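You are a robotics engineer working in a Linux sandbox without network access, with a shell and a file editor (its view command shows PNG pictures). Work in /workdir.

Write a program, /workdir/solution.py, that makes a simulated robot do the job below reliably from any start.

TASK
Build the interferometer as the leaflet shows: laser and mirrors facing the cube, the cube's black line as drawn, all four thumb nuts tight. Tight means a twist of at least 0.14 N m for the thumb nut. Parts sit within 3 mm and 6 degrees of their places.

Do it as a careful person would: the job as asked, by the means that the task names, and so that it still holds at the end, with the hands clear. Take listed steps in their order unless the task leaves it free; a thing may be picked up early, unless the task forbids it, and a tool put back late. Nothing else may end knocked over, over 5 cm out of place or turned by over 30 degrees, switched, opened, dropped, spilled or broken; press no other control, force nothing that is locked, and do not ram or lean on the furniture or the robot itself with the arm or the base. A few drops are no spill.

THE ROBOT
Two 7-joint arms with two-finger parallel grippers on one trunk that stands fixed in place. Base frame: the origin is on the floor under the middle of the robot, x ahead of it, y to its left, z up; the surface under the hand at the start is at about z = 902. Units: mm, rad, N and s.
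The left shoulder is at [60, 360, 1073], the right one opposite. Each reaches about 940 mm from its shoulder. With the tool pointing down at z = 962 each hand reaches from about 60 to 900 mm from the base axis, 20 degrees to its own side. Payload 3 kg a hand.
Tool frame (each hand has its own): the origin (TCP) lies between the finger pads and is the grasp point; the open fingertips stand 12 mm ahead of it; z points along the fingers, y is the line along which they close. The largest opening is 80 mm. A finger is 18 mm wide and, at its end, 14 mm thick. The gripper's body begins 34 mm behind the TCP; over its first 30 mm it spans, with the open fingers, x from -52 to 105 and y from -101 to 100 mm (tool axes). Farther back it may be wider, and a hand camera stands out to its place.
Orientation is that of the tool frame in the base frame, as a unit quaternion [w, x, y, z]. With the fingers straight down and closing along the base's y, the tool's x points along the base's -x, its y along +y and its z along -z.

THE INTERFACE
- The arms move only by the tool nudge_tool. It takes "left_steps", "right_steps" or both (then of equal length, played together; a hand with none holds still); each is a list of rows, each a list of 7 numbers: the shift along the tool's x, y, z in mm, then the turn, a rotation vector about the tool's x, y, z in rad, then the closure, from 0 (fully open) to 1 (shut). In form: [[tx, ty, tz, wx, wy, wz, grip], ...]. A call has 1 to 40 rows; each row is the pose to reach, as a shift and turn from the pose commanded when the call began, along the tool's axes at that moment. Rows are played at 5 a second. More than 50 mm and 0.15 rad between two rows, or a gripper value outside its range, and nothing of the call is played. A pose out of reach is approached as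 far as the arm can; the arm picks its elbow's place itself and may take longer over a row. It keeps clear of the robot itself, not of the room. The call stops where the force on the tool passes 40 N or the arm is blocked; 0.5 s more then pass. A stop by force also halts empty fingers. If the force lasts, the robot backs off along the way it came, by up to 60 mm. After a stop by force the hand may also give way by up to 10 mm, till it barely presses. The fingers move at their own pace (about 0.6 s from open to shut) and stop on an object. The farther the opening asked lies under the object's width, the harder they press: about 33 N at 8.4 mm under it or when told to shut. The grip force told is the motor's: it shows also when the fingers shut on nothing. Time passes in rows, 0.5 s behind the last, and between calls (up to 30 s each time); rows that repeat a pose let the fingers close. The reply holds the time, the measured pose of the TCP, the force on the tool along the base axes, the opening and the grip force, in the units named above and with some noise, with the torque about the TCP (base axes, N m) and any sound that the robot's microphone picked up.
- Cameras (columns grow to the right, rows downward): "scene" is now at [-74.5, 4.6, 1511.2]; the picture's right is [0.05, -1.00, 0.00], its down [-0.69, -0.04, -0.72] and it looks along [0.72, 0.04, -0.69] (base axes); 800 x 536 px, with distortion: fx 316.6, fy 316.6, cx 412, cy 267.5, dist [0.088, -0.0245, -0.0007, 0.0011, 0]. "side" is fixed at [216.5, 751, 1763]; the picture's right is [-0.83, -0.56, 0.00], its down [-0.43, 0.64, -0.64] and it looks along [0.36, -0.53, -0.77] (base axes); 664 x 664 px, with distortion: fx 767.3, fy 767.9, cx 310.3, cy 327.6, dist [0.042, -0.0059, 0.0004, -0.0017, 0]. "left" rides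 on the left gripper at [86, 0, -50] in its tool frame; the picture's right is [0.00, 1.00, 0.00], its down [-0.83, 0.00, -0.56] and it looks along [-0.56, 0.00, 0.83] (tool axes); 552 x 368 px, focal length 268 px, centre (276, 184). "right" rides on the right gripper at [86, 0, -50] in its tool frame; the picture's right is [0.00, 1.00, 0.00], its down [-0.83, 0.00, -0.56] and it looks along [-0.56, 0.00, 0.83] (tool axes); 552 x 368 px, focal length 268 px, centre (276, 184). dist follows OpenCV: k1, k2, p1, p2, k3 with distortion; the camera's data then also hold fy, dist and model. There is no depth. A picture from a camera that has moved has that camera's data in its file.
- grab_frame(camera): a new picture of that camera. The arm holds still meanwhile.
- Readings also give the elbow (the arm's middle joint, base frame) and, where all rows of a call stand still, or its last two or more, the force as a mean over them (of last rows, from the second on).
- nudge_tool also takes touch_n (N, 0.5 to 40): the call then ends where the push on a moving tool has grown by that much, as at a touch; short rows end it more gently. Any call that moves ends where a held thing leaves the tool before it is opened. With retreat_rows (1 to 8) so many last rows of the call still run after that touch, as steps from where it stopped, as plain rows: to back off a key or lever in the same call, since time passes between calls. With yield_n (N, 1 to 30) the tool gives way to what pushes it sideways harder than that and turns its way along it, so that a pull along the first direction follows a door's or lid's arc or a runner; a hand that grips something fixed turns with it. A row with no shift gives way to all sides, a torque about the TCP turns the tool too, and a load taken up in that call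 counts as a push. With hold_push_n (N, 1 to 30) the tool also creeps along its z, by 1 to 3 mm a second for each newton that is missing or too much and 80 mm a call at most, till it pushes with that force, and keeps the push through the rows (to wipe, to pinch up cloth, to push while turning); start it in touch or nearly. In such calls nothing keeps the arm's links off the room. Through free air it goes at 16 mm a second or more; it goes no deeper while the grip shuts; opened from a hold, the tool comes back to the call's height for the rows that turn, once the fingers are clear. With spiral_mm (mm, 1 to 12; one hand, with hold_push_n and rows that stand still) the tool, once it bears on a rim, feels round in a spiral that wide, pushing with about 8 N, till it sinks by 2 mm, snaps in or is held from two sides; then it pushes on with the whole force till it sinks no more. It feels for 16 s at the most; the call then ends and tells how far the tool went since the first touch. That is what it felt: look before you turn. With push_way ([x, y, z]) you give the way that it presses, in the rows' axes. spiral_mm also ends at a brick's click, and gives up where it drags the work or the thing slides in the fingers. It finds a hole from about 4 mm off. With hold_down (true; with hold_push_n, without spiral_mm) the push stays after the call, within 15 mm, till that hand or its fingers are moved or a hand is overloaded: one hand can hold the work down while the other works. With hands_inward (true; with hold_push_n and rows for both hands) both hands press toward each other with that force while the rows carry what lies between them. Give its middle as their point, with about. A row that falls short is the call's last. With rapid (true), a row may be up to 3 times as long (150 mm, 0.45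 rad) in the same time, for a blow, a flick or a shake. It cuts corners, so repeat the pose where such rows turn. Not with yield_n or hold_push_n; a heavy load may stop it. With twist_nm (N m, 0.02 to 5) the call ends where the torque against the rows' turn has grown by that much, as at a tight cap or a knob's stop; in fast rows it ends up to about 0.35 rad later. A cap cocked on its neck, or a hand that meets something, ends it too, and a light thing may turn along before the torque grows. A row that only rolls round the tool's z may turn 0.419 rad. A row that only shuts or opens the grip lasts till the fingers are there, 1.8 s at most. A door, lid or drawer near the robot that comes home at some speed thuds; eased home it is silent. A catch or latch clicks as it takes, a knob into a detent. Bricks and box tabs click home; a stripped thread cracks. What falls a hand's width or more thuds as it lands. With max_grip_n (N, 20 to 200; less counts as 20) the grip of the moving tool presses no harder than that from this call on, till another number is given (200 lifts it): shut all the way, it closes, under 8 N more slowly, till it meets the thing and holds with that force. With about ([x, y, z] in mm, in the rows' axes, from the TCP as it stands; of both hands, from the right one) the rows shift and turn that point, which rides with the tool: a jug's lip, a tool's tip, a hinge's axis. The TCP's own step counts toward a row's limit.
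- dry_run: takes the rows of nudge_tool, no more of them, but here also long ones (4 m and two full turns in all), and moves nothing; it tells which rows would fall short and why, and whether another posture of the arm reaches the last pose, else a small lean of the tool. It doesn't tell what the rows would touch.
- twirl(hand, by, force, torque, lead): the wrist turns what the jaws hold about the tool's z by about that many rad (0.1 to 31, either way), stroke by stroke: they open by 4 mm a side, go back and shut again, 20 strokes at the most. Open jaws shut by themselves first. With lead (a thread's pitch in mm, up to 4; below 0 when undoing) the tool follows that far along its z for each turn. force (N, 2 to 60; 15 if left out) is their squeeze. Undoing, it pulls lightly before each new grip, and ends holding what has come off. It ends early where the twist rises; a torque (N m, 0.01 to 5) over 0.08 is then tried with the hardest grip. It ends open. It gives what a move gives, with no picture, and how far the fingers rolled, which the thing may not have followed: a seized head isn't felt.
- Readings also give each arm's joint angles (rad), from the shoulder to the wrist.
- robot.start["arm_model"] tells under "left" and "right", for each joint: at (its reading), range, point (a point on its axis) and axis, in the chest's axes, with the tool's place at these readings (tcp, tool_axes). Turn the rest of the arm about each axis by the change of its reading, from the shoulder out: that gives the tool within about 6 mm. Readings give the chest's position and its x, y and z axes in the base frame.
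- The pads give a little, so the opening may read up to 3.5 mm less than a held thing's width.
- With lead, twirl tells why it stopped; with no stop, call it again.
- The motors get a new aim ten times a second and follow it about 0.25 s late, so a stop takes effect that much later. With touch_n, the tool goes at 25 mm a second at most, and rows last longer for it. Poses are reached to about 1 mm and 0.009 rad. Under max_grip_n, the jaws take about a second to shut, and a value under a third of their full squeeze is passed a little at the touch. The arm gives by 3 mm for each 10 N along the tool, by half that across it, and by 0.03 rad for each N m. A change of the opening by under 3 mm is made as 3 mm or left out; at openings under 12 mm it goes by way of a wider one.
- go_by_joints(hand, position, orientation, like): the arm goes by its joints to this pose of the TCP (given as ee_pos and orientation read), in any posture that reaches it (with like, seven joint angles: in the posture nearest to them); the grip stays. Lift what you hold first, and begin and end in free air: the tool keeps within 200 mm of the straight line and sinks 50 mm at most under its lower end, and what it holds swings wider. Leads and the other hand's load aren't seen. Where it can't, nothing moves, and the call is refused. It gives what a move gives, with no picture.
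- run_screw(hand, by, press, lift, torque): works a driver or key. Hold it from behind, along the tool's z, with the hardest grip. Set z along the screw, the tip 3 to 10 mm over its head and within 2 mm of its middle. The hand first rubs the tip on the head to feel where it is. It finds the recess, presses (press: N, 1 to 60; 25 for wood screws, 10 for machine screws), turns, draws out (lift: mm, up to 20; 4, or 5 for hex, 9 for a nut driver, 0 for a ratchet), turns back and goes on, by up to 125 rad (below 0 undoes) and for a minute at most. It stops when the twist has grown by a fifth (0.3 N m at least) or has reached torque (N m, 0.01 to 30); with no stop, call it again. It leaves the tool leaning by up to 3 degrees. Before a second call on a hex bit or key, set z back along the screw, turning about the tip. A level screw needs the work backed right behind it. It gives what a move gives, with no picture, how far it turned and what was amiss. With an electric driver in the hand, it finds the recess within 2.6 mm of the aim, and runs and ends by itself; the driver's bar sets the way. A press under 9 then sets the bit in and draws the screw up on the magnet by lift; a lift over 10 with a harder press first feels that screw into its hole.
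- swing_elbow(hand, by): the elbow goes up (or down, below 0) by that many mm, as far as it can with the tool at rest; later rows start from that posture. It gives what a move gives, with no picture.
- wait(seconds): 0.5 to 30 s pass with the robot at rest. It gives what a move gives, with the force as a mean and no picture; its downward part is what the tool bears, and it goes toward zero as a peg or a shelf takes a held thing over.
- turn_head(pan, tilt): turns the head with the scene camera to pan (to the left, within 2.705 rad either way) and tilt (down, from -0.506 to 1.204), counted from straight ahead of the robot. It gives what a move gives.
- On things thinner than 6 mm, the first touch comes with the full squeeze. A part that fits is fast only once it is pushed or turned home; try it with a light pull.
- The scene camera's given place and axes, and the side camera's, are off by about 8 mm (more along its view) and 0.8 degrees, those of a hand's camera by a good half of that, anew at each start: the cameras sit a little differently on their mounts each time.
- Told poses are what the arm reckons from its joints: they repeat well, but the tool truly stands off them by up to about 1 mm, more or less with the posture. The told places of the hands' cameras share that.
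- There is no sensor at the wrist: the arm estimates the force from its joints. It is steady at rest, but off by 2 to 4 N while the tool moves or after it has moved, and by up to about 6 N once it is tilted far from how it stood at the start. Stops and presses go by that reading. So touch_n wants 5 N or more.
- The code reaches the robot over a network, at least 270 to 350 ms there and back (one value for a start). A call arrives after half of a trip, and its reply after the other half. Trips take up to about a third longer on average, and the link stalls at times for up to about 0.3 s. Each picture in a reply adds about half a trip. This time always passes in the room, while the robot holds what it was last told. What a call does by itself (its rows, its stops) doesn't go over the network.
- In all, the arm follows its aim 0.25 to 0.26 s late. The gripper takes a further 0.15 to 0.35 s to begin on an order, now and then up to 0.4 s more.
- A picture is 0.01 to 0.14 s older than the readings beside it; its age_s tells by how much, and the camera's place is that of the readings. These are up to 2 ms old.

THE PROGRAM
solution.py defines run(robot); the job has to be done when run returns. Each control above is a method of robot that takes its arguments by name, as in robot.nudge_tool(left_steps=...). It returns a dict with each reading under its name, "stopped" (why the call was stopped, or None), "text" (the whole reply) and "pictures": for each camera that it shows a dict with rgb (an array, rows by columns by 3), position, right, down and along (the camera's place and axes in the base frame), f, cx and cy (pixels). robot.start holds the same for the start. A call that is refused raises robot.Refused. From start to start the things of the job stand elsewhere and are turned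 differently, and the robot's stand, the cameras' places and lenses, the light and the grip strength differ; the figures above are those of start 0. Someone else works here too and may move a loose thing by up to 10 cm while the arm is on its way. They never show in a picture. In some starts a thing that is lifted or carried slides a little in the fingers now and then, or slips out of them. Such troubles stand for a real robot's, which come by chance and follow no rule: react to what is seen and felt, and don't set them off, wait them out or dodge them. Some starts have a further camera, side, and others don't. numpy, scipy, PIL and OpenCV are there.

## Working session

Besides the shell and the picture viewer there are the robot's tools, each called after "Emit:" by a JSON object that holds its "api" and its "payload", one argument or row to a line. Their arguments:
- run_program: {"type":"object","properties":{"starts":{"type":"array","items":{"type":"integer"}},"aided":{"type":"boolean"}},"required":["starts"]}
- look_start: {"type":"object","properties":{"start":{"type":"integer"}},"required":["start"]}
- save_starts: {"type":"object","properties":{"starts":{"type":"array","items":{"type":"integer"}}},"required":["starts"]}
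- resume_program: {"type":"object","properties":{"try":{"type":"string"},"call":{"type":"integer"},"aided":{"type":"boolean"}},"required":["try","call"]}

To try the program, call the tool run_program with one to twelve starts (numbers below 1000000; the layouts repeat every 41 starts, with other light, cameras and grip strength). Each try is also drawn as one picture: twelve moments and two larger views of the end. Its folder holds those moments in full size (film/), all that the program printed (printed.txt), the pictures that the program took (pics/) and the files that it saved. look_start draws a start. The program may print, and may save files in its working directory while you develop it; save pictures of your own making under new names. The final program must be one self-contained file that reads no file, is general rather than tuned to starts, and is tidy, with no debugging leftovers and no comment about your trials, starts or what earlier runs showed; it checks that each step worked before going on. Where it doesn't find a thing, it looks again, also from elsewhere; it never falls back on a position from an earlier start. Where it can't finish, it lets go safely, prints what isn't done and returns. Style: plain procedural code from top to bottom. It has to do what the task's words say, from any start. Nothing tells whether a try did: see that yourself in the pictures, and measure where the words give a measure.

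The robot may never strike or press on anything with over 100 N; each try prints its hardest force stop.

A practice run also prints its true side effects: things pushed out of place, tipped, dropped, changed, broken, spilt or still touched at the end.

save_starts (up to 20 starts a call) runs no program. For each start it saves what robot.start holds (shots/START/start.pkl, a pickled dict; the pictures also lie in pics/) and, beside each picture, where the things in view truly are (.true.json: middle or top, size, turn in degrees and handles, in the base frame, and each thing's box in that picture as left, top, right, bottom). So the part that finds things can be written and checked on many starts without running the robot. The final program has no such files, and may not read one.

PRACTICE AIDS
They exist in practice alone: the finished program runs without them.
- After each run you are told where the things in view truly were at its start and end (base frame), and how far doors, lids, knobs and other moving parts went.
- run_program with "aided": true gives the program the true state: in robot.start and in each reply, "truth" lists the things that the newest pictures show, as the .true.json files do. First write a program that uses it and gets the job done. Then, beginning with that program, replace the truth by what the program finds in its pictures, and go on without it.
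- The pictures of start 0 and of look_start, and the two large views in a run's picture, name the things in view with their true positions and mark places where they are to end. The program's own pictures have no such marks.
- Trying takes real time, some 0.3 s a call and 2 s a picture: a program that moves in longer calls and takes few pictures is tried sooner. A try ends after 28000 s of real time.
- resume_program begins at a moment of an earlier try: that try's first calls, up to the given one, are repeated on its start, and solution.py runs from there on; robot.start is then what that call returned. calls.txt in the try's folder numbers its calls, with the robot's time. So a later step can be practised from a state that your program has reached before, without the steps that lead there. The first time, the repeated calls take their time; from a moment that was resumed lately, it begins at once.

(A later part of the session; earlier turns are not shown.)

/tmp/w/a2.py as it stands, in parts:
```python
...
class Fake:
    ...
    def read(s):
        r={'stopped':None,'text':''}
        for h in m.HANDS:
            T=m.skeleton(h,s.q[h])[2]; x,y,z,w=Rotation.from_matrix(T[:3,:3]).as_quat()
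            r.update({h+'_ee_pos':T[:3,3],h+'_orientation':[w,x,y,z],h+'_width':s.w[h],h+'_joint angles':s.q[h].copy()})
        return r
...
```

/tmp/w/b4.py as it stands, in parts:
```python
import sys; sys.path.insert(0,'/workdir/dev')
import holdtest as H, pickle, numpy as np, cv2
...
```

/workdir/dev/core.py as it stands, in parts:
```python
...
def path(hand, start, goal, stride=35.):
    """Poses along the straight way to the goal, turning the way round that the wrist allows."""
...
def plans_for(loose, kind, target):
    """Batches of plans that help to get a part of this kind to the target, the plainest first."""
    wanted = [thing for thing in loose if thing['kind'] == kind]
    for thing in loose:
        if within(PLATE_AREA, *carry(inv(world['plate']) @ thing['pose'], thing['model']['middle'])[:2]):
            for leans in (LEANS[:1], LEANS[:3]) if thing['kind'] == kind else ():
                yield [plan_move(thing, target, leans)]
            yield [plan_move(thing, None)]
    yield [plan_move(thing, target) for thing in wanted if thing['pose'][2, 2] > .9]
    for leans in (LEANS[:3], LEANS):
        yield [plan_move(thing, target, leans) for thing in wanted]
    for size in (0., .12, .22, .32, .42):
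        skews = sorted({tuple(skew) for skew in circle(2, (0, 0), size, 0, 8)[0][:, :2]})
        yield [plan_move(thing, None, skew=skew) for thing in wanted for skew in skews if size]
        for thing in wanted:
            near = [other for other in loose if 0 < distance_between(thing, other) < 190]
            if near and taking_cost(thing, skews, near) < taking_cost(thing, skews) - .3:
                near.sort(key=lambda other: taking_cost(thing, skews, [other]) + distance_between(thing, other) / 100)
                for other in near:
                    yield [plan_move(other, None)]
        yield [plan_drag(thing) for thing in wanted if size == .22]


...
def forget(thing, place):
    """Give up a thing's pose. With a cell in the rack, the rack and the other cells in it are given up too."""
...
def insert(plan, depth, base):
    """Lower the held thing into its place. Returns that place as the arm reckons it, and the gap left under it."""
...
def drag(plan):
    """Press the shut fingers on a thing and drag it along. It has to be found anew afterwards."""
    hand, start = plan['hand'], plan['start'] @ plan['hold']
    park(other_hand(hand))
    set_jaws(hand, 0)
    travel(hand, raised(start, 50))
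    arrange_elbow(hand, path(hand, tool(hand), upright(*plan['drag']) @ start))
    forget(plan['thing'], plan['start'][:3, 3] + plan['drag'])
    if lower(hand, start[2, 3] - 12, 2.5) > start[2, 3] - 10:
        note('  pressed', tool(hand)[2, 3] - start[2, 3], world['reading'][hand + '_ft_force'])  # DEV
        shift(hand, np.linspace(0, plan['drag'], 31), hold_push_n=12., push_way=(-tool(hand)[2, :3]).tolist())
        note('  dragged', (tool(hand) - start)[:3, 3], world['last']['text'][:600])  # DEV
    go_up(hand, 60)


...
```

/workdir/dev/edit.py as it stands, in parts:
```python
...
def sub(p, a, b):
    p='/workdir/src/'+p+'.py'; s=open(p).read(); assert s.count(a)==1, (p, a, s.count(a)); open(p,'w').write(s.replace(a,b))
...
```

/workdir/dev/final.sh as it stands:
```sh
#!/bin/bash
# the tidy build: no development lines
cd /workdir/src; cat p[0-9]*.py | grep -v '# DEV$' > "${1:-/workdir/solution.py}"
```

```bash
cd /workdir; cat > /tmp/w/ed6.py <<'E'
import sys; sys.path.insert(0,'/workdir/dev')
from edit import *
sub('p6','''for thing in wanted if size == .22]''','''for thing in wanted if size == (.42 if 'dragged' in thing else .22)]''')
sub('p8','''    forget(plan['thing'], plan['start'][:3, 3] + plan['drag'])
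''','''    forget(plan['thing'], plan['start'][:3, 3] + plan['drag'])
    plan['thing']['dragged'] = True
''')
E
python3 /tmp/w/ed6.py; cat src/p[0-9]*.py src/dev_tools.py > dev/core.py; awk '/^14 lens cell/{f=1} f' runs/047_start38/log.txt | grep -v "^  fit .* 0\.[0-4]" | cut -c1-220 | head -90; cat /tmp/w/b4.py
```

```text
14 lens cell right True 0.43 9.0 [ 0.  0. 43.] tilts [0. 0.]  
  fit 105 0.84 193.0 [-0.6  0.9  0.6  0.5  0.8 -0.3]
  held 8.6 0.81 81.0 [ 0.4  0.4  0.   0.3 -0.1  0. ]
  held 8.6 0.75 112.0 [-0.1 -0.  -0.1  0.1  0.7  0. ]
  held 8.6 0.76 112.0 [ 0.   0.  -0.1 -0.2 -0.1  0. ]
  target 107 0.98 245.0 [ 0.66  0.64 -0.62] [ 0.1 -0.5 -0.  -0.  -0.  -0. ]
   lower stopped in row 7 (right hand): the force on the tool changed by as much as was asked; the commanded pose now lies on the row's line, as far along as the tool got 27.36 [-1.3, 0.6, 1.4]
  SPIRAL 24.36 None [ 0.09 -0.72  2.69] [-0.3 -1.  21.7 -1.  -0.3  0.3]
   lower stopped in row 7 (right hand): the force on the tool changed by as much as was asked; the commanded pose now lies on the row's line, as far along as the tool got 21.16 [-3.9, 1.2, 4.2]
  gap 18.16 [-3.9, 1.2, 4.2]
  held 8.6 0.55 114.0 [ 0.1  0.   0.2 -0.1 -0.1 -0. ]
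  held 8.6 0.58 112.0 [-0.   0.  -0.2 -0.2 -2.8  0. ]
  held 8.6 0.52 96.0 [-0.2  0.  -8.9  0.  -6.7  0. ]
  held 8.6 0.53 90.0 [-2.4 -0.1 -8.8  0.2 -2.2 -0.1]
  held 8.6 0.53 90.0 [-2.9 -0.1 -8.4  0.1 -1.8 -0. ]
  held 8.6 0.52 90.0 [-6.2  0.  -3.  -0.1  7.5  0.1]
  held 8.6 0.59 70.0 [-3.8 -0.1 -8.7  0.1  0.9 -0.1]
  held 8.6 0.56 70.0 [-6.  -0.1 -4.6 -0.1 12.4 -0. ]
  SLID 108 0.59 [ 0.1  0.   0.2 -0.1 -0.1 -0. ]
  held 8.6 0.55 114.0 [ 0.   0.   0.1 -0.1 -0.1 -0. ]
  target 109 0.98 244.0 [ 0.93  0.53 -0.68] [-0.  -0.6 -0.   0.  -0.1 -1.6]
   lower stopped in row 11 (right hand): the force on the tool changed by as much as was asked; the commanded pose now lies on the row's line, as far along as the tool got 22.26 [-2.4, -0.1, 1.6]
  SPIRAL 19.26 None [ 2.66 -2.76  5.54] [-2.   1.7 13.6 -1.1 -0.4 -0. ]
   lower stopped in row 6 (right hand): the force on the tool changed by as much as was asked; the commanded pose now lies on the row's line, as far along as the tool got 16.66 [-2.6, 1.3, 4.7]
  gap 13.66 [-2.6, 1.3, 4.7]
  held 8.6 0.6 114.0 [-0.  -0.1 -0.   0.  -0.1 -0. ]
  held 8.6 0.52 114.0 [ 0.2 -0.   0.1  0.1 -0.1 -0.1]
  target 110 0.98 245.0 [ 0.65  0.42 -0.36] [ 0.2 -0.4 -0.  -0.  -0.  -1. ]
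   lower stopped in row 12 (right hand): the force on the tool changed by as much as was asked; the commanded pose now lies on the row's line, as far along as the tool got 20.07 [0.2, -1.0, 2.5]
  SPIRAL 17.07 None [-1.13 -2.28  6.22] [-1.5 -3.1 10.9 -1.9 -0.4 -0.8]
   lower stopped in row 5 (right hand): the force on the tool changed by as much as was asked; the commanded pose now lies on the row's line, as far along as the tool got 14.47 [-1.4, -1.0, 6.2]
  gap 11.47 [-1.4, -1.0, 6.2]
TROUBLE (14,): the lens cell does not go into its place 862 [-128.   414.4  321.8] [ 2.9 64.3 99.8]
   lower stopped in row 20 (right hand): the force on the tool changed by as much as was asked; the commanded pose now lies on the row's line, as far along as the tool got 3.97 [-1.2, -0.7, 3.0]
  fit 111 0.57 148.0 [-0.2  0.  -0.6  0.9 -1.   0.8]
  fit 111 0.52 148.0 [-1.3 -0.9 -0.7  2.3  0.   0.5]
  ways 8.0 [-0. -0.  0.  8.] [8] blue
14 lens cell left True 0.42 9.0 [ 0.  0. 43.] tilts [1. 0.]  
  held 8.1 0.34 102.0 [ 1.3  0.2  0.  -0.   1.2  0. ]
  held 8.1 0.36 102.0 [ 0.2 -0.   0.2 -0.   0.2 -0. ]
  held 8.1 0.28 102.0 [-0.   0.1 -0.1 -0.2  0.2  0.1]
  held 8.1 0.32 102.0 [-0.   0.1 -0.1 -0.1  2.2  0.2]
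  held 8.1 0.47 71.0 [ -5.2   0.2  22.7  -0.1 -28.3   0.1]
  held 8.1 0.45 57.0 [ -5.7   0.    6.1  -0.  -34.2   0. ]
  held 8.1 0.58 103.0 [-0.2  0.4 33.2 -0.2  1.9  0.1]
  held 8.1 0.56 109.0 [-4.9  0.5 37.2 -0.3 -2.7  0.1]
  held 8.1 0.53 67.0 [ -5.2   0.2  22.9  -0.1 -31.9   0.1]
  held 8.1 0.57 116.0 [-4.7  0.4 34.1 -0.4 -7.6  0. ]
  SLID 115 0.58 [-0.2  0.4 33.2 -0.2  1.9  0.1]
  target 116 0.99 250.0 [-0.07 -0.    0.86] [ 0.3 -0.2  0.  -0.   0.  -1. ]
   lower stopped in row 15 (left hand): the force on the tool changed by as much as was asked; the commanded pose now lies on the row's line, as far along as the tool got 9.53 [-0.7, 1.8, -1.6]
TROUBLE (14,): the lens cell slipped out of the fingers 890 [-2.8 65.2 53.1] [-130.8 -439.8  320.8]
  at seat 0.16 False [-0.9 64.3 28.2  1.2 -0.2 90. ]
  ways 0.0 [-32. -32.  -6.  -6.] [-6] blue
  found lens cell 0.77 [-106.2   53.3   -8.1   -2.   -90.5   -2.2]
14 lens cell left False 1.37 42.7 [-12.59  -0.14   9.95] tilts [7. 8.]  0.12
  held 39.4 0.24 183.0 [ 0.  -0.1  0.   0.   0.1 -0.1]
TROUBLE (14,): the lens cell is not where it should be 917 [-170.1 -137.4   64. ] [-130.8 -439.8  320.8]
  ways 0.0 [-31. -31. -26. -26.] [-31] blue
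  found lens cell 0.76 [-176.4  -91.6   -7.8   64.8   72.   -62.7]
14 lens cell right False 0.84 42.7 [12.1  -0.14 26.99] tilts [1. 3.]  0.12
  held 39.4 0.35 176.0 [-0.8 -0.  -0.   0.1  0.1 -0. ]
   lower stopped in row 20 (right hand): the force on the tool changed by as much as was asked; the commanded pose now lies on the row's line, as far along as the tool got 2.76 [-1.6, 1.3, 2.1]
  fit 126 0.54 204.0 [ 0.9  2.5 -1.3  5.3 -7.8 -0.8]
  ways 8.0 [-12. -11. -11.  -4.] [-4] blue
TROUBLE (14,): no lens cell can be taken 943 [-128.9  413.4  321.2] [ -80.6 -254.6   65.1]
  ways 0.0 [-53. -53. -46. -46.] [-46] blue
  found lens cell 0.74 [-100.7 -238.5   -6.3  105.7  -37.1  105.6]
14 lens cell right False 1.08 42.7 [12.1  -0.14 26.99] tilts [2. 3.]  0.12
  held 39.4 0.33 178.0 [ 0.2 -0.5 -0.   0.3  0.  -0.2]
   lower stopped in row 20 (right hand): the force on the tool changed by as much as was asked; the commanded pose now lies on the row's line, as far along as the tool got 2.43 [-0.6, -0.6, 3.4]
  ways 8.0 [-11. -11. -11.  -3.] [-3] blue
TROUBLE (14,): no lens cell can be taken 979 [-129.2  414.1  321.6] [-201.4   30.3   62.6]
  ways 0.0 [-41. -41. -14. -14.] [-14] blue
  found lens cell 0.79 [-197.6    1.5   -8.3  -66.7  -71.4  -64.9]
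14 lens cell left False 1.04 42.7 [12.1  -0.14 26.99] tilts [2. 3.]  0.12
  held 39.2 0.32 179.0 [-0.3 -0.2 -0.   0.1 -0.1 -0.1]
   lower stopped in row 20 (left hand): the force on the tool changed by as much as was asked; the commanded pose now lies on the row's line, as far along as the tool got 3.78 [-0.8, 0.2, -1.5]
  fit 136 0.73 204.0 [-1.1  3.5 -0.5  6.9 -0.   0. ]
  ways 8.0 [-13. -13. -11.  -3.] [-3] blue
TROUBLE (14,): no lens cell can be taken 1005 [-169.8  165.7   63.1] [-131.  -439.2  321.7]
import sys; sys.path.insert(0,'/workdir/dev')
import holdtest as H, pickle, numpy as np, cv2
m=H.load(); np.set_printoptions(precision=2,suppress=True)
R='/workdir/runs/047_start38/'
# lens hole radius
for f in ('h0943_down.pkl','h0979_down.pkl','h0917_down.pkl'):
    d=pickle.load(open(R+f,'rb')); t,v=H.setup(m,d)
    pl=m.carry(t['pose'],t['model']['middle']); t['pose']=None; sc,pose=m.search(t['model'],pl,[v],m.rests(t['model']),m.surroundings(t))
    for r in (9.5,10,10.25,10.5,10.75,11,11.5):
        mod=m.make_model([(-4.5,4.5,-20,20,0,54)],holes=[(0,(0,20),r,4.5*s,s) for s in (-1,1)],fewest=18)
        print(f,round(sc,2),r,[round(m.mark_evidence(mod,pose@fl,v,[])) for fl in (np.eye(4),m.about_middle(mod,m.turn([np.pi,0,0])))])
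ims=[]
for f in ('h0827_check.pkl','h0843_check.pkl','h0853_check.pkl','h0883_check.pkl'):
    d=pickle.load(open(R+f,'rb')); t,v=H.setup(m,d)
    ims.append(cv2.resize(v['rgb'][100:368,216:336,::-1],None,fx=3,fy=3,interpolation=cv2.INTER_CUBIC))
cv2.imwrite('m.jpg',np.hstack(ims))
```

```bash
cd /workdir; dev/final.sh; python3 dev/lint.py solution.py; wc solution.py; awk 'length>120' solution.py | head; grep -n "DEV\|note(\|keep(" solution.py; python3 -c "import ast;ast.parse(open('solution.py').read())"; cp -r src /tmp/src_049; cp solution.py /tmp/solution_049.py
```

```text
unused top ['run']
  2094  13617 105677 solution.py
```

Emit:
{"api": "run_program", "payload": {
  "starts": [71,72,73,74,75,76,77,78,79,80,81]
}}

```text
start 71: the program ran to its end; ended at 2369 s after 822 calls; force stops 0; side effects: none; picture: runs/049_start71/film.png
truly, at the start (base frame, mm): cell mount middle [778.0, -462.0, 922.0], turned -26.0 degrees; cell mount middle [440.0, -175.0, 922.0], turned -34.0 degrees; mirror cell middle [732.0, -275.0, 933.0], turned -104.0 degrees; mirror cell middle [719.0, -328.0, 933.0], turned -104.0 degrees; lens cell middle [746.0, -222.0, 933.0], turned -104.0 degrees; lens holder middle [648.0, 328.0, 924.0], turned 68.0 degrees; prism table middle [694.0, 531.0, 916.0], turned -135.0 degrees; splitter cube middle [737.0, 278.0, 915.0], turned -137.0 degrees; viewing screen middle [605.0, 459.0, 936.0], turned -166.0 degrees; laser riser middle [452.0, 383.0, 915.0], turned -98.0 degrees; laser head middle [881.0, 403.0, 914.0], turned -143.0 degrees; clamp bridge middle [444.0, 18.0, 918.0], turned 174.0 degrees; thumb nut middle [932.0, -275.0, 910.0], turned 139.0 degrees; thumb nut middle [354.0, -320.0, 910.0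], turned 115.0 degrees; thumb nut middle [486.0, -480.0, 910.0], turned 179.0 degrees; thumb nut middle [561.0, -229.0, 912.0], turned 92.0 degrees
truly, at the end (base frame, mm): cell mount middle [738.0, 13.0, 934.0], turned 0.0 degrees; cell mount middle [635.0, -90.0, 934.0], turned -90.0 degrees; mirror cell middle [634.0, -61.0, 959.0], turned -90.0 degrees; mirror cell middle [710.0, 12.0, 959.0], turned 1.0 degrees; lens cell middle [634.0, 79.0, 959.0], turned -90.0 degrees; lens holder middle [635.0, 78.0, 934.0], turned 90.0 degrees; prism table middle [635.0, 13.0, 928.0], turned 90.0 degrees; splitter cube middle [635.0, 13.0, 952.0], turned -90.0 degrees; viewing screen middle [562.0, 13.0, 946.0], turned 90.0 degrees; laser riser middle [636.0, 161.0, 927.0], turned -90.0 degrees; laser head middle [636.0, 156.0, 952.0], turned -90.0 degrees; clamp bridge middle [635.0, 160.0, 956.0], turned 90.0 degrees; thumb nut middle [611.0, 160.0, 985.0], turned -148.0 degrees; thumb nut middle [658.0, 160.0, 985.0], turned -121.0 degrees; thumb nut middle [635.0, -114.0, 932.0], turned 122.0 degrees; thumb nut middle [762.0, 13.0, 932.0], turned 135.0 degrees
Trouble: the cell mount is not where it should be.
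The interferometer is built.

start 72: the program ran to its end; ended at 2515 s after 874 calls; force stops 0; side effects: none; picture: runs/049_start72/film.png
truly, at the start (base frame, mm): cell mount middle [297.0, 1.0, 922.0], turned 80.0 degrees; cell mount middle [838.0, -206.0, 922.0], turned -46.0 degrees; mirror cell middle [697.0, -263.0, 933.0], turned -87.0 degrees; mirror cell middle [699.0, -318.0, 933.0], turned -87.0 degrees; lens cell middle [694.0, -208.0, 933.0], turned -87.0 degrees; lens holder middle [308.0, 282.0, 922.0], turned -141.0 degrees; prism table middle [466.0, 316.0, 918.0], turned -114.0 degrees; splitter cube middle [359.0, 130.0, 913.0], turned 96.0 degrees; viewing screen middle [457.0, 527.0, 936.0], turned -144.0 degrees; laser riser middle [913.0, 393.0, 915.0], turned -92.0 degrees; laser head middle [358.0, 437.0, 914.0], turned 64.0 degrees; clamp bridge middle [583.0, 521.0, 920.0], turned -147.0 degrees; thumb nut middle [412.0, 20.0, 910.0], turned -153.0 degrees; thumb nut middle [574.0, -335.0, 912.0], turned -60.0 degrees; thumb nut middle [368.0, -331.0, 910.0], turned 135.0 degrees; thumb nut middle [551.0, -258.0, 912.0], turned 125.0 degrees
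truly, at the end (base frame, mm): cell mount middle [688.0, 63.0, 934.0], turned 0.0 degrees; cell mount middle [585.0, -41.0, 934.0], turned -90.0 degrees; mirror cell middle [585.0, -13.0, 959.0], turned -90.0 degrees; mirror cell middle [660.0, 63.0, 959.0], turned 0.0 degrees; lens cell middle [585.0, 128.0, 959.0], turned -90.0 degrees; lens holder middle [585.0, 128.0, 934.0], turned 90.0 degrees; prism table middle [585.0, 62.0, 928.0], turned -90.0 degrees; splitter cube middle [585.0, 63.0, 952.0], turned 90.0 degrees; viewing screen middle [512.0, 63.0, 946.0], turned 90.0 degrees; laser riser middle [585.0, 210.0, 927.0], turned 90.0 degrees; laser head middle [585.0, 206.0, 952.0], turned -90.0 degrees; clamp bridge middle [585.0, 210.0, 956.0], turned 90.0 degrees; thumb nut middle [712.0, 63.0, 932.0], turned -101.0 degrees; thumb nut middle [609.0, 210.0, 985.0], turned -97.0 degrees; thumb nut middle [562.0, 210.0, 985.0], turned -12.0 degrees; thumb nut middle [585.0, -64.0, 932.0], turned 124.0 degrees
The interferometer is built.

start 73: the program ran to its end; ended at 2353 s after 821 calls; force stops 0; side effects: none; picture: runs/049_start73/film.png
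truly, at the start (base frame, mm): cell mount middle [452.0, -169.0, 922.0], turned -170.0 degrees; cell mount middle [912.0, -289.0, 922.0], turned 45.0 degrees; mirror cell middle [709.0, -354.0, 933.0], turned -89.0 degrees; mirror cell middle [710.0, -409.0, 933.0], turned -89.0 degrees; lens cell middle [709.0, -299.0, 933.0], turned -89.0 degrees; lens holder middle [626.0, 340.0, 924.0], turned 144.0 degrees; prism table middle [587.0, 268.0, 918.0], turned 6.0 degrees; splitter cube middle [904.0, 323.0, 913.0], turned -166.0 degrees; viewing screen middle [475.0, 466.0, 934.0], turned 32.0 degrees; laser riser middle [679.0, 221.0, 917.0], turned -4.0 degrees; laser head middle [771.0, 487.0, 914.0], turned 160.0 degrees; clamp bridge middle [712.0, 371.0, 920.0], turned 141.0 degrees; thumb nut middle [763.0, -211.0, 913.0], turned 171.0 degrees; thumb nut middle [464.0, -3.0, 910.0], turned -24.0 degrees; thumb nut middle [572.0, -296.0, 912.0], turned -124.0 degrees; thumb nut middle [644.0, -258.0, 912.0], turned -9.0 degrees
truly, at the end (base frame, mm): cell mount middle [738.0, -37.0, 934.0], turned 1.0 degrees; cell mount middle [634.0, -140.0, 934.0], turned -90.0 degrees; mirror cell middle [635.0, -111.0, 959.0], turned -90.0 degrees; mirror cell middle [710.0, -38.0, 959.0], turned 1.0 degrees; lens cell middle [634.0, 28.0, 959.0], turned -90.0 degrees; lens holder middle [635.0, 28.0, 934.0], turned 90.0 degrees; prism table middle [635.0, -37.0, 928.0], turned -90.0 degrees; splitter cube middle [635.0, -38.0, 952.0], turned 90.0 degrees; viewing screen middle [562.0, -37.0, 946.0], turned -90.0 degrees; laser riser middle [635.0, 110.0, 927.0], turned -90.0 degrees; laser head middle [635.0, 106.0, 952.0], turned -90.0 degrees; clamp bridge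 middle [635.0, 110.0, 956.0], turned 90.0 degrees; thumb nut middle [612.0, 110.0, 985.0], turned -53.0 degrees; thumb nut middle [762.0, -37.0, 932.0], turned -97.0 degrees; thumb nut middle [635.0, -164.0, 932.0], turned -129.0 degrees; thumb nut middle [659.0, 110.0, 985.0], turned 32.0 degrees
The interferometer is built.

start 74: the program ran to its end; ended at 2371 s after 830 calls; force stops 0; side effects: none; picture: runs/049_start74/film.png
truly, at the start (base frame, mm): cell mount middle [620.0, -265.0, 924.0], turned 72.0 degrees; cell mount middle [492.0, -86.0, 923.0], turned -142.0 degrees; mirror cell middle [760.0, -287.0, 933.0], turned -90.0 degrees; mirror cell middle [760.0, -342.0, 933.0], turned -90.0 degrees; lens cell middle [760.0, -232.0, 933.0], turned -90.0 degrees; lens holder middle [412.0, 310.0, 922.0], turned -114.0 degrees; prism table middle [433.0, 111.0, 916.0], turned 40.0 degrees; splitter cube middle [676.0, 363.0, 915.0], turned 135.0 degrees; viewing screen middle [564.0, 525.0, 934.0], turned 19.0 degrees; laser riser middle [384.0, 411.0, 915.0], turned -180.0 degrees; laser head middle [664.0, 299.0, 916.0], turned 158.0 degrees; clamp bridge middle [942.0, 289.0, 918.0], turned 49.0 degrees; thumb nut middle [686.0, -362.0, 912.0], turned 91.0 degrees; thumb nut middle [685.0, -249.0, 912.0], turned 53.0 degrees; thumb nut middle [611.0, -363.0, 912.0], turned -93.0 degrees; thumb nut middle [883.0, -241.0, 910.0], turned 14.0 degrees
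truly, at the end (base frame, mm): cell mount middle [738.0, 12.0, 934.0], turned 0.0 degrees; cell mount middle [635.0, -90.0, 934.0], turned -89.0 degrees; mirror cell middle [634.0, -62.0, 959.0], turned -89.0 degrees; mirror cell middle [710.0, 12.0, 959.0], turned 0.0 degrees; lens cell middle [636.0, 77.0, 959.0], turned -90.0 degrees; lens holder middle [635.0, 78.0, 934.0], turned -90.0 degrees; prism table middle [635.0, 13.0, 928.0], turned -90.0 degrees; splitter cube middle [635.0, 13.0, 952.0], turned 91.0 degrees; viewing screen middle [562.0, 12.0, 946.0], turned -90.0 degrees; laser riser middle [636.0, 160.0, 927.0], turned 90.0 degrees; laser head middle [636.0, 156.0, 952.0], turned -90.0 degrees; clamp bridge middle [636.0, 160.0, 956.0], turned -90.0 degrees; thumb nut middle [762.0, 13.0, 932.0], turned 42.0 degrees; thumb nut middle [659.0, 160.0, 985.0], turned 10.0 degrees; thumb nut middle [635.0, -114.0, 932.0], turned -94.0 degrees; thumb nut middle [612.0, 160.0, 985.0], turned -55.0 degrees
The interferometer is built.

start 75: the program ran to its end; ended at 2489 s after 877 calls; force stops 0; side effects: none; picture: runs/049_start75/film.png
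truly, at the start (base frame, mm): cell mount middle [500.0, 34.0, 922.0], turned -103.0 degrees; cell mount middle [633.0, -293.0, 924.0], turned 64.0 degrees; mirror cell middle [798.0, -223.0, 933.0], turned -87.0 degrees; mirror cell middle [800.0, -278.0, 933.0], turned -87.0 degrees; lens cell middle [795.0, -168.0, 933.0], turned -87.0 degrees; lens holder middle [404.0, 223.0, 922.0], turned 8.0 degrees; prism table middle [639.0, 445.0, 918.0], turned -95.0 degrees; splitter cube middle [503.0, 129.0, 913.0], turned -141.0 degrees; viewing screen middle [678.0, 320.0, 936.0], turned 27.0 degrees; laser riser middle [881.0, 486.0, 917.0], turned -138.0 degrees; laser head middle [735.0, 453.0, 916.0], turned 169.0 degrees; clamp bridge middle [710.0, 556.0, 919.0], turned 153.0 degrees; thumb nut middle [536.0, -72.0, 910.0], turned 149.0 degrees; thumb nut middle [726.0, -333.0, 912.0], turned -167.0 degrees; thumb nut middle [412.0, -161.0, 910.0], turned 169.0 degrees; thumb nut middle [646.0, -99.0, 910.0], turned 74.0 degrees
truly, at the end (base frame, mm): cell mount middle [788.0, 63.0, 934.0], turned 0.0 degrees; cell mount middle [685.0, -40.0, 934.0], turned -90.0 degrees; mirror cell middle [685.0, -11.0, 959.0], turned -90.0 degrees; mirror cell middle [760.0, 63.0, 959.0], turned 1.0 degrees; lens cell middle [685.0, 129.0, 959.0], turned -91.0 degrees; lens holder middle [685.0, 128.0, 934.0], turned -90.0 degrees; prism table middle [685.0, 63.0, 928.0], turned -90.0 degrees; splitter cube middle [685.0, 63.0, 952.0], turned -90.0 degrees; viewing screen middle [612.0, 63.0, 946.0], turned -90.0 degrees; laser riser middle [684.0, 209.0, 927.0], turned -90.0 degrees; laser head middle [684.0, 205.0, 952.0], turned -91.0 degrees; clamp bridge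 middle [685.0, 210.0, 956.0], turned 89.0 degrees; thumb nut middle [685.0, -64.0, 932.0], turned 122.0 degrees; thumb nut middle [709.0, 210.0, 985.0], turned -132.0 degrees; thumb nut middle [812.0, 63.0, 932.0], turned -143.0 degrees; thumb nut middle [662.0, 210.0, 985.0], turned 13.0 degrees
Trouble: the mirror cell slipped out of the fingers.
The interferometer is built.

start 76: the program ran to its end; ended at 2746 s after 974 calls; force stops 0; side effects: none; picture: runs/049_start76/film.png
truly, at the start (base frame, mm): cell mount middle [541.0, -289.0, 924.0], turned -147.0 degrees; cell mount middle [400.0, 20.0, 922.0], turned 121.0 degrees; mirror cell middle [795.0, -246.0, 933.0], turned -85.0 degrees; mirror cell middle [800.0, -301.0, 933.0], turned -85.0 degrees; lens cell middle [790.0, -191.0, 933.0], turned -85.0 degrees; lens holder middle [774.0, 465.0, 924.0], turned 0.0 degrees; prism table middle [767.0, 375.0, 918.0], turned -62.0 degrees; splitter cube middle [467.0, 355.0, 913.0], turned -108.0 degrees; viewing screen middle [412.0, 300.0, 934.0], turned 88.0 degrees; laser riser middle [461.0, 130.0, 915.0], turned 125.0 degrees; laser head middle [624.0, 545.0, 916.0], turned -55.0 degrees; clamp bridge middle [862.0, 450.0, 920.0], turned 10.0 degrees; thumb nut middle [528.0, 24.0, 910.0], turned -28.0 degrees; thumb nut middle [526.0, -146.0, 910.0], turned 102.0 degrees; thumb nut middle [680.0, -264.0, 912.0], turned 119.0 degrees; thumb nut middle [603.0, -157.0, 912.0], turned 41.0 degrees
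truly, at the end (base frame, mm): cell mount middle [684.0, -40.0, 934.0], turned -90.0 degrees; cell mount middle [789.0, 63.0, 934.0], turned 0.0 degrees; mirror cell middle [760.0, 63.0, 959.0], turned 1.0 degrees; mirror cell middle [684.0, -12.0, 959.0], turned -90.0 degrees; lens cell middle [684.0, 127.0, 959.0], turned -89.0 degrees; lens holder middle [685.0, 128.0, 934.0], turned -89.0 degrees; prism table middle [685.0, 63.0, 928.0], turned -90.0 degrees; splitter cube middle [685.0, 62.0, 952.0], turned -90.0 degrees; viewing screen middle [612.0, 63.0, 946.0], turned 90.0 degrees; laser riser middle [685.0, 210.0, 927.0], turned 90.0 degrees; laser head middle [685.0, 206.0, 952.0], turned -90.0 degrees; clamp bridge middle [686.0, 211.0, 956.0], turned 90.0 degrees; thumb nut middle [685.0, -64.0, 932.0], turned -59.0 degrees; thumb nut middle [708.0, 210.0, 985.0], turned 100.0 degrees; thumb nut middle [662.0, 210.0, 985.0], turned 28.0 degrees; thumb nut middle [812.0, 63.0, 932.0], turned 79.0 degrees
Trouble: the thumb nut slipped out of the fingers.
Trouble: the right hand did not arrive (None).
Trouble: the lens cell is not where it should be.
Trouble: the lens cell slipped out of the fingers.
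The interferometer is built.

start 77: the program ran to its end; ended at 2239 s after 790 calls; force stops 0; side effects: none; picture: runs/049_start77/film.png
truly, at the start (base frame, mm): cell mount middle [580.0, -228.0, 924.0], turned 74.0 degrees; cell mount middle [358.0, -150.0, 922.0], turned 170.0 degrees; mirror cell middle [760.0, -287.0, 933.0], turned -90.0 degrees; mirror cell middle [760.0, -342.0, 933.0], turned -90.0 degrees; lens cell middle [760.0, -232.0, 933.0], turned -90.0 degrees; lens holder middle [599.0, 377.0, 924.0], turned -70.0 degrees; prism table middle [705.0, 279.0, 918.0], turned 0.0 degrees; splitter cube middle [881.0, 318.0, 913.0], turned -26.0 degrees; viewing screen middle [549.0, 555.0, 934.0], turned 27.0 degrees; laser riser middle [768.0, 523.0, 917.0], turned -70.0 degrees; laser head middle [437.0, 262.0, 914.0], turned -102.0 degrees; clamp bridge middle [773.0, 362.0, 920.0], turned -81.0 degrees; thumb nut middle [389.0, -408.0, 910.0], turned 145.0 degrees; thumb nut middle [629.0, -381.0, 912.0], turned -58.0 degrees; thumb nut middle [457.0, -387.0, 910.0], turned 91.0 degrees; thumb nut middle [673.0, -180.0, 912.0], turned -87.0 degrees
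truly, at the end (base frame, mm): cell mount middle [738.0, 13.0, 934.0], turned 0.0 degrees; cell mount middle [635.0, -90.0, 934.0], turned -90.0 degrees; mirror cell middle [635.0, -62.0, 959.0], turned -89.0 degrees; mirror cell middle [709.0, 13.0, 959.0], turned 0.0 degrees; lens cell middle [635.0, 79.0, 959.0], turned -90.0 degrees; lens holder middle [635.0, 78.0, 934.0], turned -90.0 degrees; prism table middle [635.0, 12.0, 928.0], turned 90.0 degrees; splitter cube middle [634.0, 12.0, 952.0], turned -90.0 degrees; viewing screen middle [562.0, 13.0, 946.0], turned -90.0 degrees; laser riser middle [635.0, 160.0, 927.0], turned -90.0 degrees; laser head middle [635.0, 156.0, 952.0], turned -90.0 degrees; clamp bridge middle [635.0, 160.0, 956.0], turned -91.0 degrees; thumb nut middle [612.0, 160.0, 985.0], turned -126.0 degrees; thumb nut middle [762.0, 13.0, 932.0], turned -95.0 degrees; thumb nut middle [635.0, -114.0, 932.0], turned 91.0 degrees; thumb nut middle [659.0, 160.0, 985.0], turned -175.0 degrees
The interferometer is built.

start 78: the program ran to its end; ended at 2573 s after 891 calls; force stops 0; side effects: none; picture: runs/049_start78/film.png
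truly, at the start (base frame, mm): cell mount middle [411.0, -130.0, 922.0], turned 152.0 degrees; cell mount middle [448.0, -468.0, 922.0], turned -67.0 degrees; mirror cell middle [755.0, -303.0, 933.0], turned -89.0 degrees; mirror cell middle [756.0, -358.0, 933.0], turned -89.0 degrees; lens cell middle [754.0, -248.0, 933.0], turned -89.0 degrees; lens holder middle [566.0, 285.0, 924.0], turned -47.0 degrees; prism table middle [609.0, 521.0, 916.0], turned -150.0 degrees; splitter cube middle [478.0, 71.0, 913.0], turned -144.0 degrees; viewing screen middle [395.0, 107.0, 934.0], turned 67.0 degrees; laser riser middle [700.0, 346.0, 917.0], turned -14.0 degrees; laser head middle [859.0, 441.0, 914.0], turned 116.0 degrees; clamp bridge middle [966.0, 327.0, 918.0], turned 131.0 degrees; thumb nut middle [776.0, -466.0, 910.0], turned 93.0 degrees; thumb nut middle [552.0, -192.0, 912.0], turned -14.0 degrees; thumb nut middle [572.0, -250.0, 912.0], turned -167.0 degrees; thumb nut middle [645.0, -222.0, 912.0], turned -134.0 degrees
truly, at the end (base frame, mm): cell mount middle [738.0, 12.0, 934.0], turned 0.0 degrees; cell mount middle [635.0, -91.0, 934.0], turned -90.0 degrees; mirror cell middle [634.0, -62.0, 959.0], turned -90.0 degrees; mirror cell middle [709.0, 12.0, 959.0], turned 0.0 degrees; lens cell middle [635.0, 78.0, 959.0], turned -90.0 degrees; lens holder middle [635.0, 78.0, 934.0], turned -90.0 degrees; prism table middle [635.0, 12.0, 928.0], turned 90.0 degrees; splitter cube middle [635.0, 12.0, 952.0], turned 90.0 degrees; viewing screen middle [562.0, 13.0, 946.0], turned 90.0 degrees; laser riser middle [635.0, 160.0, 927.0], turned -90.0 degrees; laser head middle [635.0, 156.0, 952.0], turned -90.0 degrees; clamp bridge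 middle [635.0, 160.0, 956.0], turned 90.0 degrees; thumb nut middle [612.0, 160.0, 985.0], turned -152.0 degrees; thumb nut middle [762.0, 13.0, 932.0], turned 43.0 degrees; thumb nut middle [635.0, -114.0, 932.0], turned -176.0 degrees; thumb nut middle [659.0, 160.0, 985.0], turned -168.0 degrees
Trouble: the thumb nut slipped out of the fingers.
Trouble: the laser head slipped out of the fingers.
Trouble: the thumb nut slipped out of the fingers.
The interferometer is built.

start 79: the program ran to its end; ended at 2698 s after 894 calls; force stops 0; side effects: none; picture: runs/049_start79/film.png
truly, at the start (base frame, mm): cell mount middle [898.0, -310.0, 922.0], turned 18.0 degrees; cell mount middle [420.0, -329.0, 922.0], turned 177.0 degrees; mirror cell middle [715.0, -282.0, 933.0], turned -67.0 degrees; mirror cell middle [736.0, -333.0, 933.0], turned -67.0 degrees; lens cell middle [694.0, -232.0, 933.0], turned -67.0 degrees; lens holder middle [722.0, 508.0, 923.0], turned 108.0 degrees; prism table middle [743.0, 396.0, 918.0], turned -148.0 degrees; splitter cube middle [482.0, 478.0, 913.0], turned -94.0 degrees; viewing screen middle [688.0, 258.0, 936.0], turned 168.0 degrees; laser riser middle [452.0, 359.0, 915.0], turned 42.0 degrees; laser head middle [654.0, 357.0, 916.0], turned -62.0 degrees; clamp bridge middle [933.0, 315.0, 918.0], turned 156.0 degrees; thumb nut middle [483.0, 5.0, 910.0], turned -112.0 degrees; thumb nut middle [437.0, -251.0, 910.0], turned -116.0 degrees; thumb nut middle [586.0, -391.0, 912.0], turned -125.0 degrees; thumb nut middle [656.0, -452.0, 910.0], turned 173.0 degrees
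truly, at the end (base frame, mm): cell mount middle [635.0, -91.0, 934.0], turned -90.0 degrees; cell mount middle [739.0, 13.0, 934.0], turned 0.0 degrees; mirror cell middle [635.0, -62.0, 959.0], turned -89.0 degrees; mirror cell middle [711.0, 12.0, 959.0], turned 1.0 degrees; lens cell middle [634.0, 78.0, 959.0], turned -90.0 degrees; lens holder middle [635.0, 78.0, 934.0], turned 90.0 degrees; prism table middle [635.0, 13.0, 928.0], turned 90.0 degrees; splitter cube middle [636.0, 12.0, 952.0], turned -91.0 degrees; viewing screen middle [562.0, 13.0, 946.0], turned 90.0 degrees; laser riser middle [635.0, 161.0, 927.0], turned 90.0 degrees; laser head middle [635.0, 156.0, 952.0], turned -90.0 degrees; clamp bridge middle [634.0, 160.0, 956.0], turned 90.0 degrees; thumb nut middle [762.0, 13.0, 932.0], turned -92.0 degrees; thumb nut middle [635.0, -114.0, 932.0], turned -126.0 degrees; thumb nut middle [658.0, 160.0, 985.0], turned -146.0 degrees; thumb nut middle [612.0, 160.0, 985.0], turned 137.0 degrees
Trouble: the right hand did not arrive (None).
Trouble: the cell mount is not where it should be.
Trouble: the lens holder slipped out of the fingers.
The interferometer is built.

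start 80: the program ran to its end; ended at 2980 s after 1025 calls; force stops 0; side effects: none; picture: runs/049_start80/film.png
truly, at the start (base frame, mm): cell mount middle [617.0, -304.0, 924.0], turned 87.0 degrees; cell mount middle [519.0, -71.0, 922.0], turned -166.0 degrees; mirror cell middle [722.0, -221.0, 933.0], turned -81.0 degrees; mirror cell middle [730.0, -275.0, 933.0], turned -81.0 degrees; lens cell middle [713.0, -166.0, 933.0], turned -81.0 degrees; lens holder middle [676.0, 385.0, 924.0], turned 55.0 degrees; prism table middle [538.0, 148.0, 916.0], turned 154.0 degrees; splitter cube middle [920.0, 536.0, 913.0], turned -131.0 degrees; viewing screen middle [487.0, 425.0, 934.0], turned 20.0 degrees; laser riser middle [424.0, 216.0, 915.0], turned -15.0 degrees; laser head middle [758.0, 587.0, 914.0], turned -79.0 degrees; clamp bridge middle [944.0, 428.0, 918.0], turned 18.0 degrees; thumb nut middle [712.0, -101.0, 912.0], turned 63.0 degrees; thumb nut middle [789.0, -100.0, 910.0], turned -69.0 degrees; thumb nut middle [546.0, 78.0, 910.0], turned -136.0 degrees; thumb nut middle [435.0, -246.0, 910.0], turned 2.0 degrees
truly, at the end (base frame, mm): cell mount middle [685.0, -40.0, 934.0], turned -90.0 degrees; cell mount middle [788.0, 63.0, 934.0], turned -1.0 degrees; mirror cell middle [760.0, 64.0, 959.0], turned -1.0 degrees; mirror cell middle [685.0, -12.0, 959.0], turned -91.0 degrees; lens cell middle [684.0, 129.0, 959.0], turned -90.0 degrees; lens holder middle [685.0, 128.0, 934.0], turned 90.0 degrees; prism table middle [685.0, 63.0, 928.0], turned -90.0 degrees; splitter cube middle [685.0, 63.0, 952.0], turned -91.0 degrees; viewing screen middle [612.0, 63.0, 946.0], turned -90.0 degrees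; laser riser middle [685.0, 210.0, 927.0], turned -90.0 degrees; laser head middle [686.0, 206.0, 952.0], turned -90.0 degrees; clamp bridge middle [684.0, 210.0, 956.0], turned -90.0 degrees; thumb nut middle [662.0, 210.0, 985.0], turned -58.0 degrees; thumb nut middle [709.0, 210.0, 985.0], turned -100.0 degrees; thumb nut middle [812.0, 63.0, 932.0], turned -137.0 degrees; thumb nut middle [685.0, -64.0, 932.0], turned -8.0 degrees
Trouble: the prism table slipped out of the fingers.
Trouble: the clamp bridge is not where it should be.
Trouble: the thumb nut is not where it should be.
Trouble: the thumb nut is not where it should be.
Trouble: the thumb nut is not where it should be.
Trouble: the thumb nut slipped out of the fingers.
Trouble: the thumb nut is not where it should be.
Trouble: the thumb nut is not where it should be.
The interferometer is built.

start 81: the program ran to its end; ended at 2535 s after 920 calls; force stops 0; side effects: none; picture: runs/049_start81/film.png
truly, at the start (base frame, mm): cell mount middle [675.0, -269.0, 924.0], turned -167.0 degrees; cell mount middle [785.0, -522.0, 922.0], turned -155.0 degrees; mirror cell middle [769.0, -330.0, 933.0], turned -91.0 degrees; mirror cell middle [768.0, -385.0, 933.0], turned -91.0 degrees; lens cell middle [770.0, -275.0, 933.0], turned -91.0 degrees; lens holder middle [533.0, -21.0, 922.0], turned -57.0 degrees; prism table middle [681.0, 492.0, 916.0], turned -25.0 degrees; splitter cube middle [750.0, 248.0, 915.0], turned 168.0 degrees; viewing screen middle [473.0, 152.0, 934.0], turned 122.0 degrees; laser riser middle [927.0, 297.0, 915.0], turned 109.0 degrees; laser head middle [685.0, 357.0, 916.0], turned 77.0 degrees; clamp bridge middle [666.0, 271.0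, 920.0], turned -121.0 degrees; thumb nut middle [514.0, -207.0, 910.0], turned -1.0 degrees; thumb nut middle [459.0, -363.0, 910.0], turned 175.0 degrees; thumb nut middle [487.0, -75.0, 910.0], turned -110.0 degrees; thumb nut middle [791.0, -441.0, 912.0], turned -100.0 degrees
truly, at the end (base frame, mm): cell mount middle [789.0, -37.0, 934.0], turned 0.0 degrees; cell mount middle [685.0, -140.0, 934.0], turned -90.0 degrees; mirror cell middle [685.0, -111.0, 959.0], turned -90.0 degrees; mirror cell middle [760.0, -37.0, 959.0], turned 0.0 degrees; lens cell middle [685.0, 28.0, 959.0], turned -90.0 degrees; lens holder middle [685.0, 28.0, 934.0], turned -90.0 degrees; prism table middle [685.0, -37.0, 928.0], turned -90.0 degrees; splitter cube middle [685.0, -38.0, 952.0], turned 90.0 degrees; viewing screen middle [612.0, -37.0, 946.0], turned 90.0 degrees; laser riser middle [684.0, 111.0, 927.0], turned -90.0 degrees; laser head middle [685.0, 106.0, 952.0], turned -90.0 degrees; clamp bridge middle [685.0, 111.0, 956.0], turned -90.0 degrees; thumb nut middle [685.0, -164.0, 932.0], turned -33.0 degrees; thumb nut middle [709.0, 110.0, 985.0], turned 112.0 degrees; thumb nut middle [812.0, -37.0, 932.0], turned 145.0 degrees; thumb nut middle [662.0, 110.0, 985.0], turned -143.0 degrees
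Trouble: the mirror cell does not go into its place.
Trouble: the mirror cell is not where it should be.
The interferometer is built.
```

```bash
cd /workdir; cat runs/04[3-9]_start*/printed.txt | cut -c1-100 | sort | uniq -c | sort -rn | head -50; grep -l "did not arrive" runs/04*/printed.txt
```

```text
     46 The interferometer is built.
     30 Trouble: no free way for the left hand.
     12 Trouble: the thumb nut is not where it should be.
     12 Trouble: the cell mount is not where it should be.
      7 Trouble: the thumb nut slipped out of the fingers.
      6 Trouble: the cell mount slipped out of the fingers.
      6 Trouble: no laser riser can be taken.
      4 Trouble: the mirror cell slipped out of the fingers.
      4 Trouble: no mirror cell can be taken.
      3 Trouble: the lens holder slipped out of the fingers.
      3 Trouble: the lens cell slipped out of the fingers.
      3 Trouble: no lens cell can be taken.
      2 Trouble: the right hand did not arrive (None).
      2 Trouble: the prism table slipped out of the fingers.
      2 Trouble: the lens cell is not where it should be.
      2 Trouble: the laser riser slipped out of the fingers.
      2 Trouble: the laser riser is not where it should be.
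      2 Trouble: the laser head is not where it should be.
      2 Trouble: the clamp bridge is not where it should be.
      2 Trouble: no thumb nut can be taken.
      1 Trouble: the splitter cube slipped out of the fingers.
      1 Trouble: the prism table is not where it should be.
      1 Trouble: the mirror cell is not where it should be.
      1 Trouble: the mirror cell does not go into its place.
      1 Trouble: the lens cell does not go into its place.
      1 Trouble: the laser head slipped out of the fingers.
      1 Trouble: the clamp bridge slipped out of the fingers.
      1 Not done: step 9, the laser riser, is not in its place; step 10, the laser head, is not in its place
      1 Not done: step 6, the mirror cell, is not in its place; step 7, the prism table, is not in its place
      1 Not done: step 15, the lens cell, is not in its place; step 16, the viewing screen, is not in its pl
      1 8 True
      1 12 True
runs/049_start76/printed.txt
runs/049_start79/printed.txt
```

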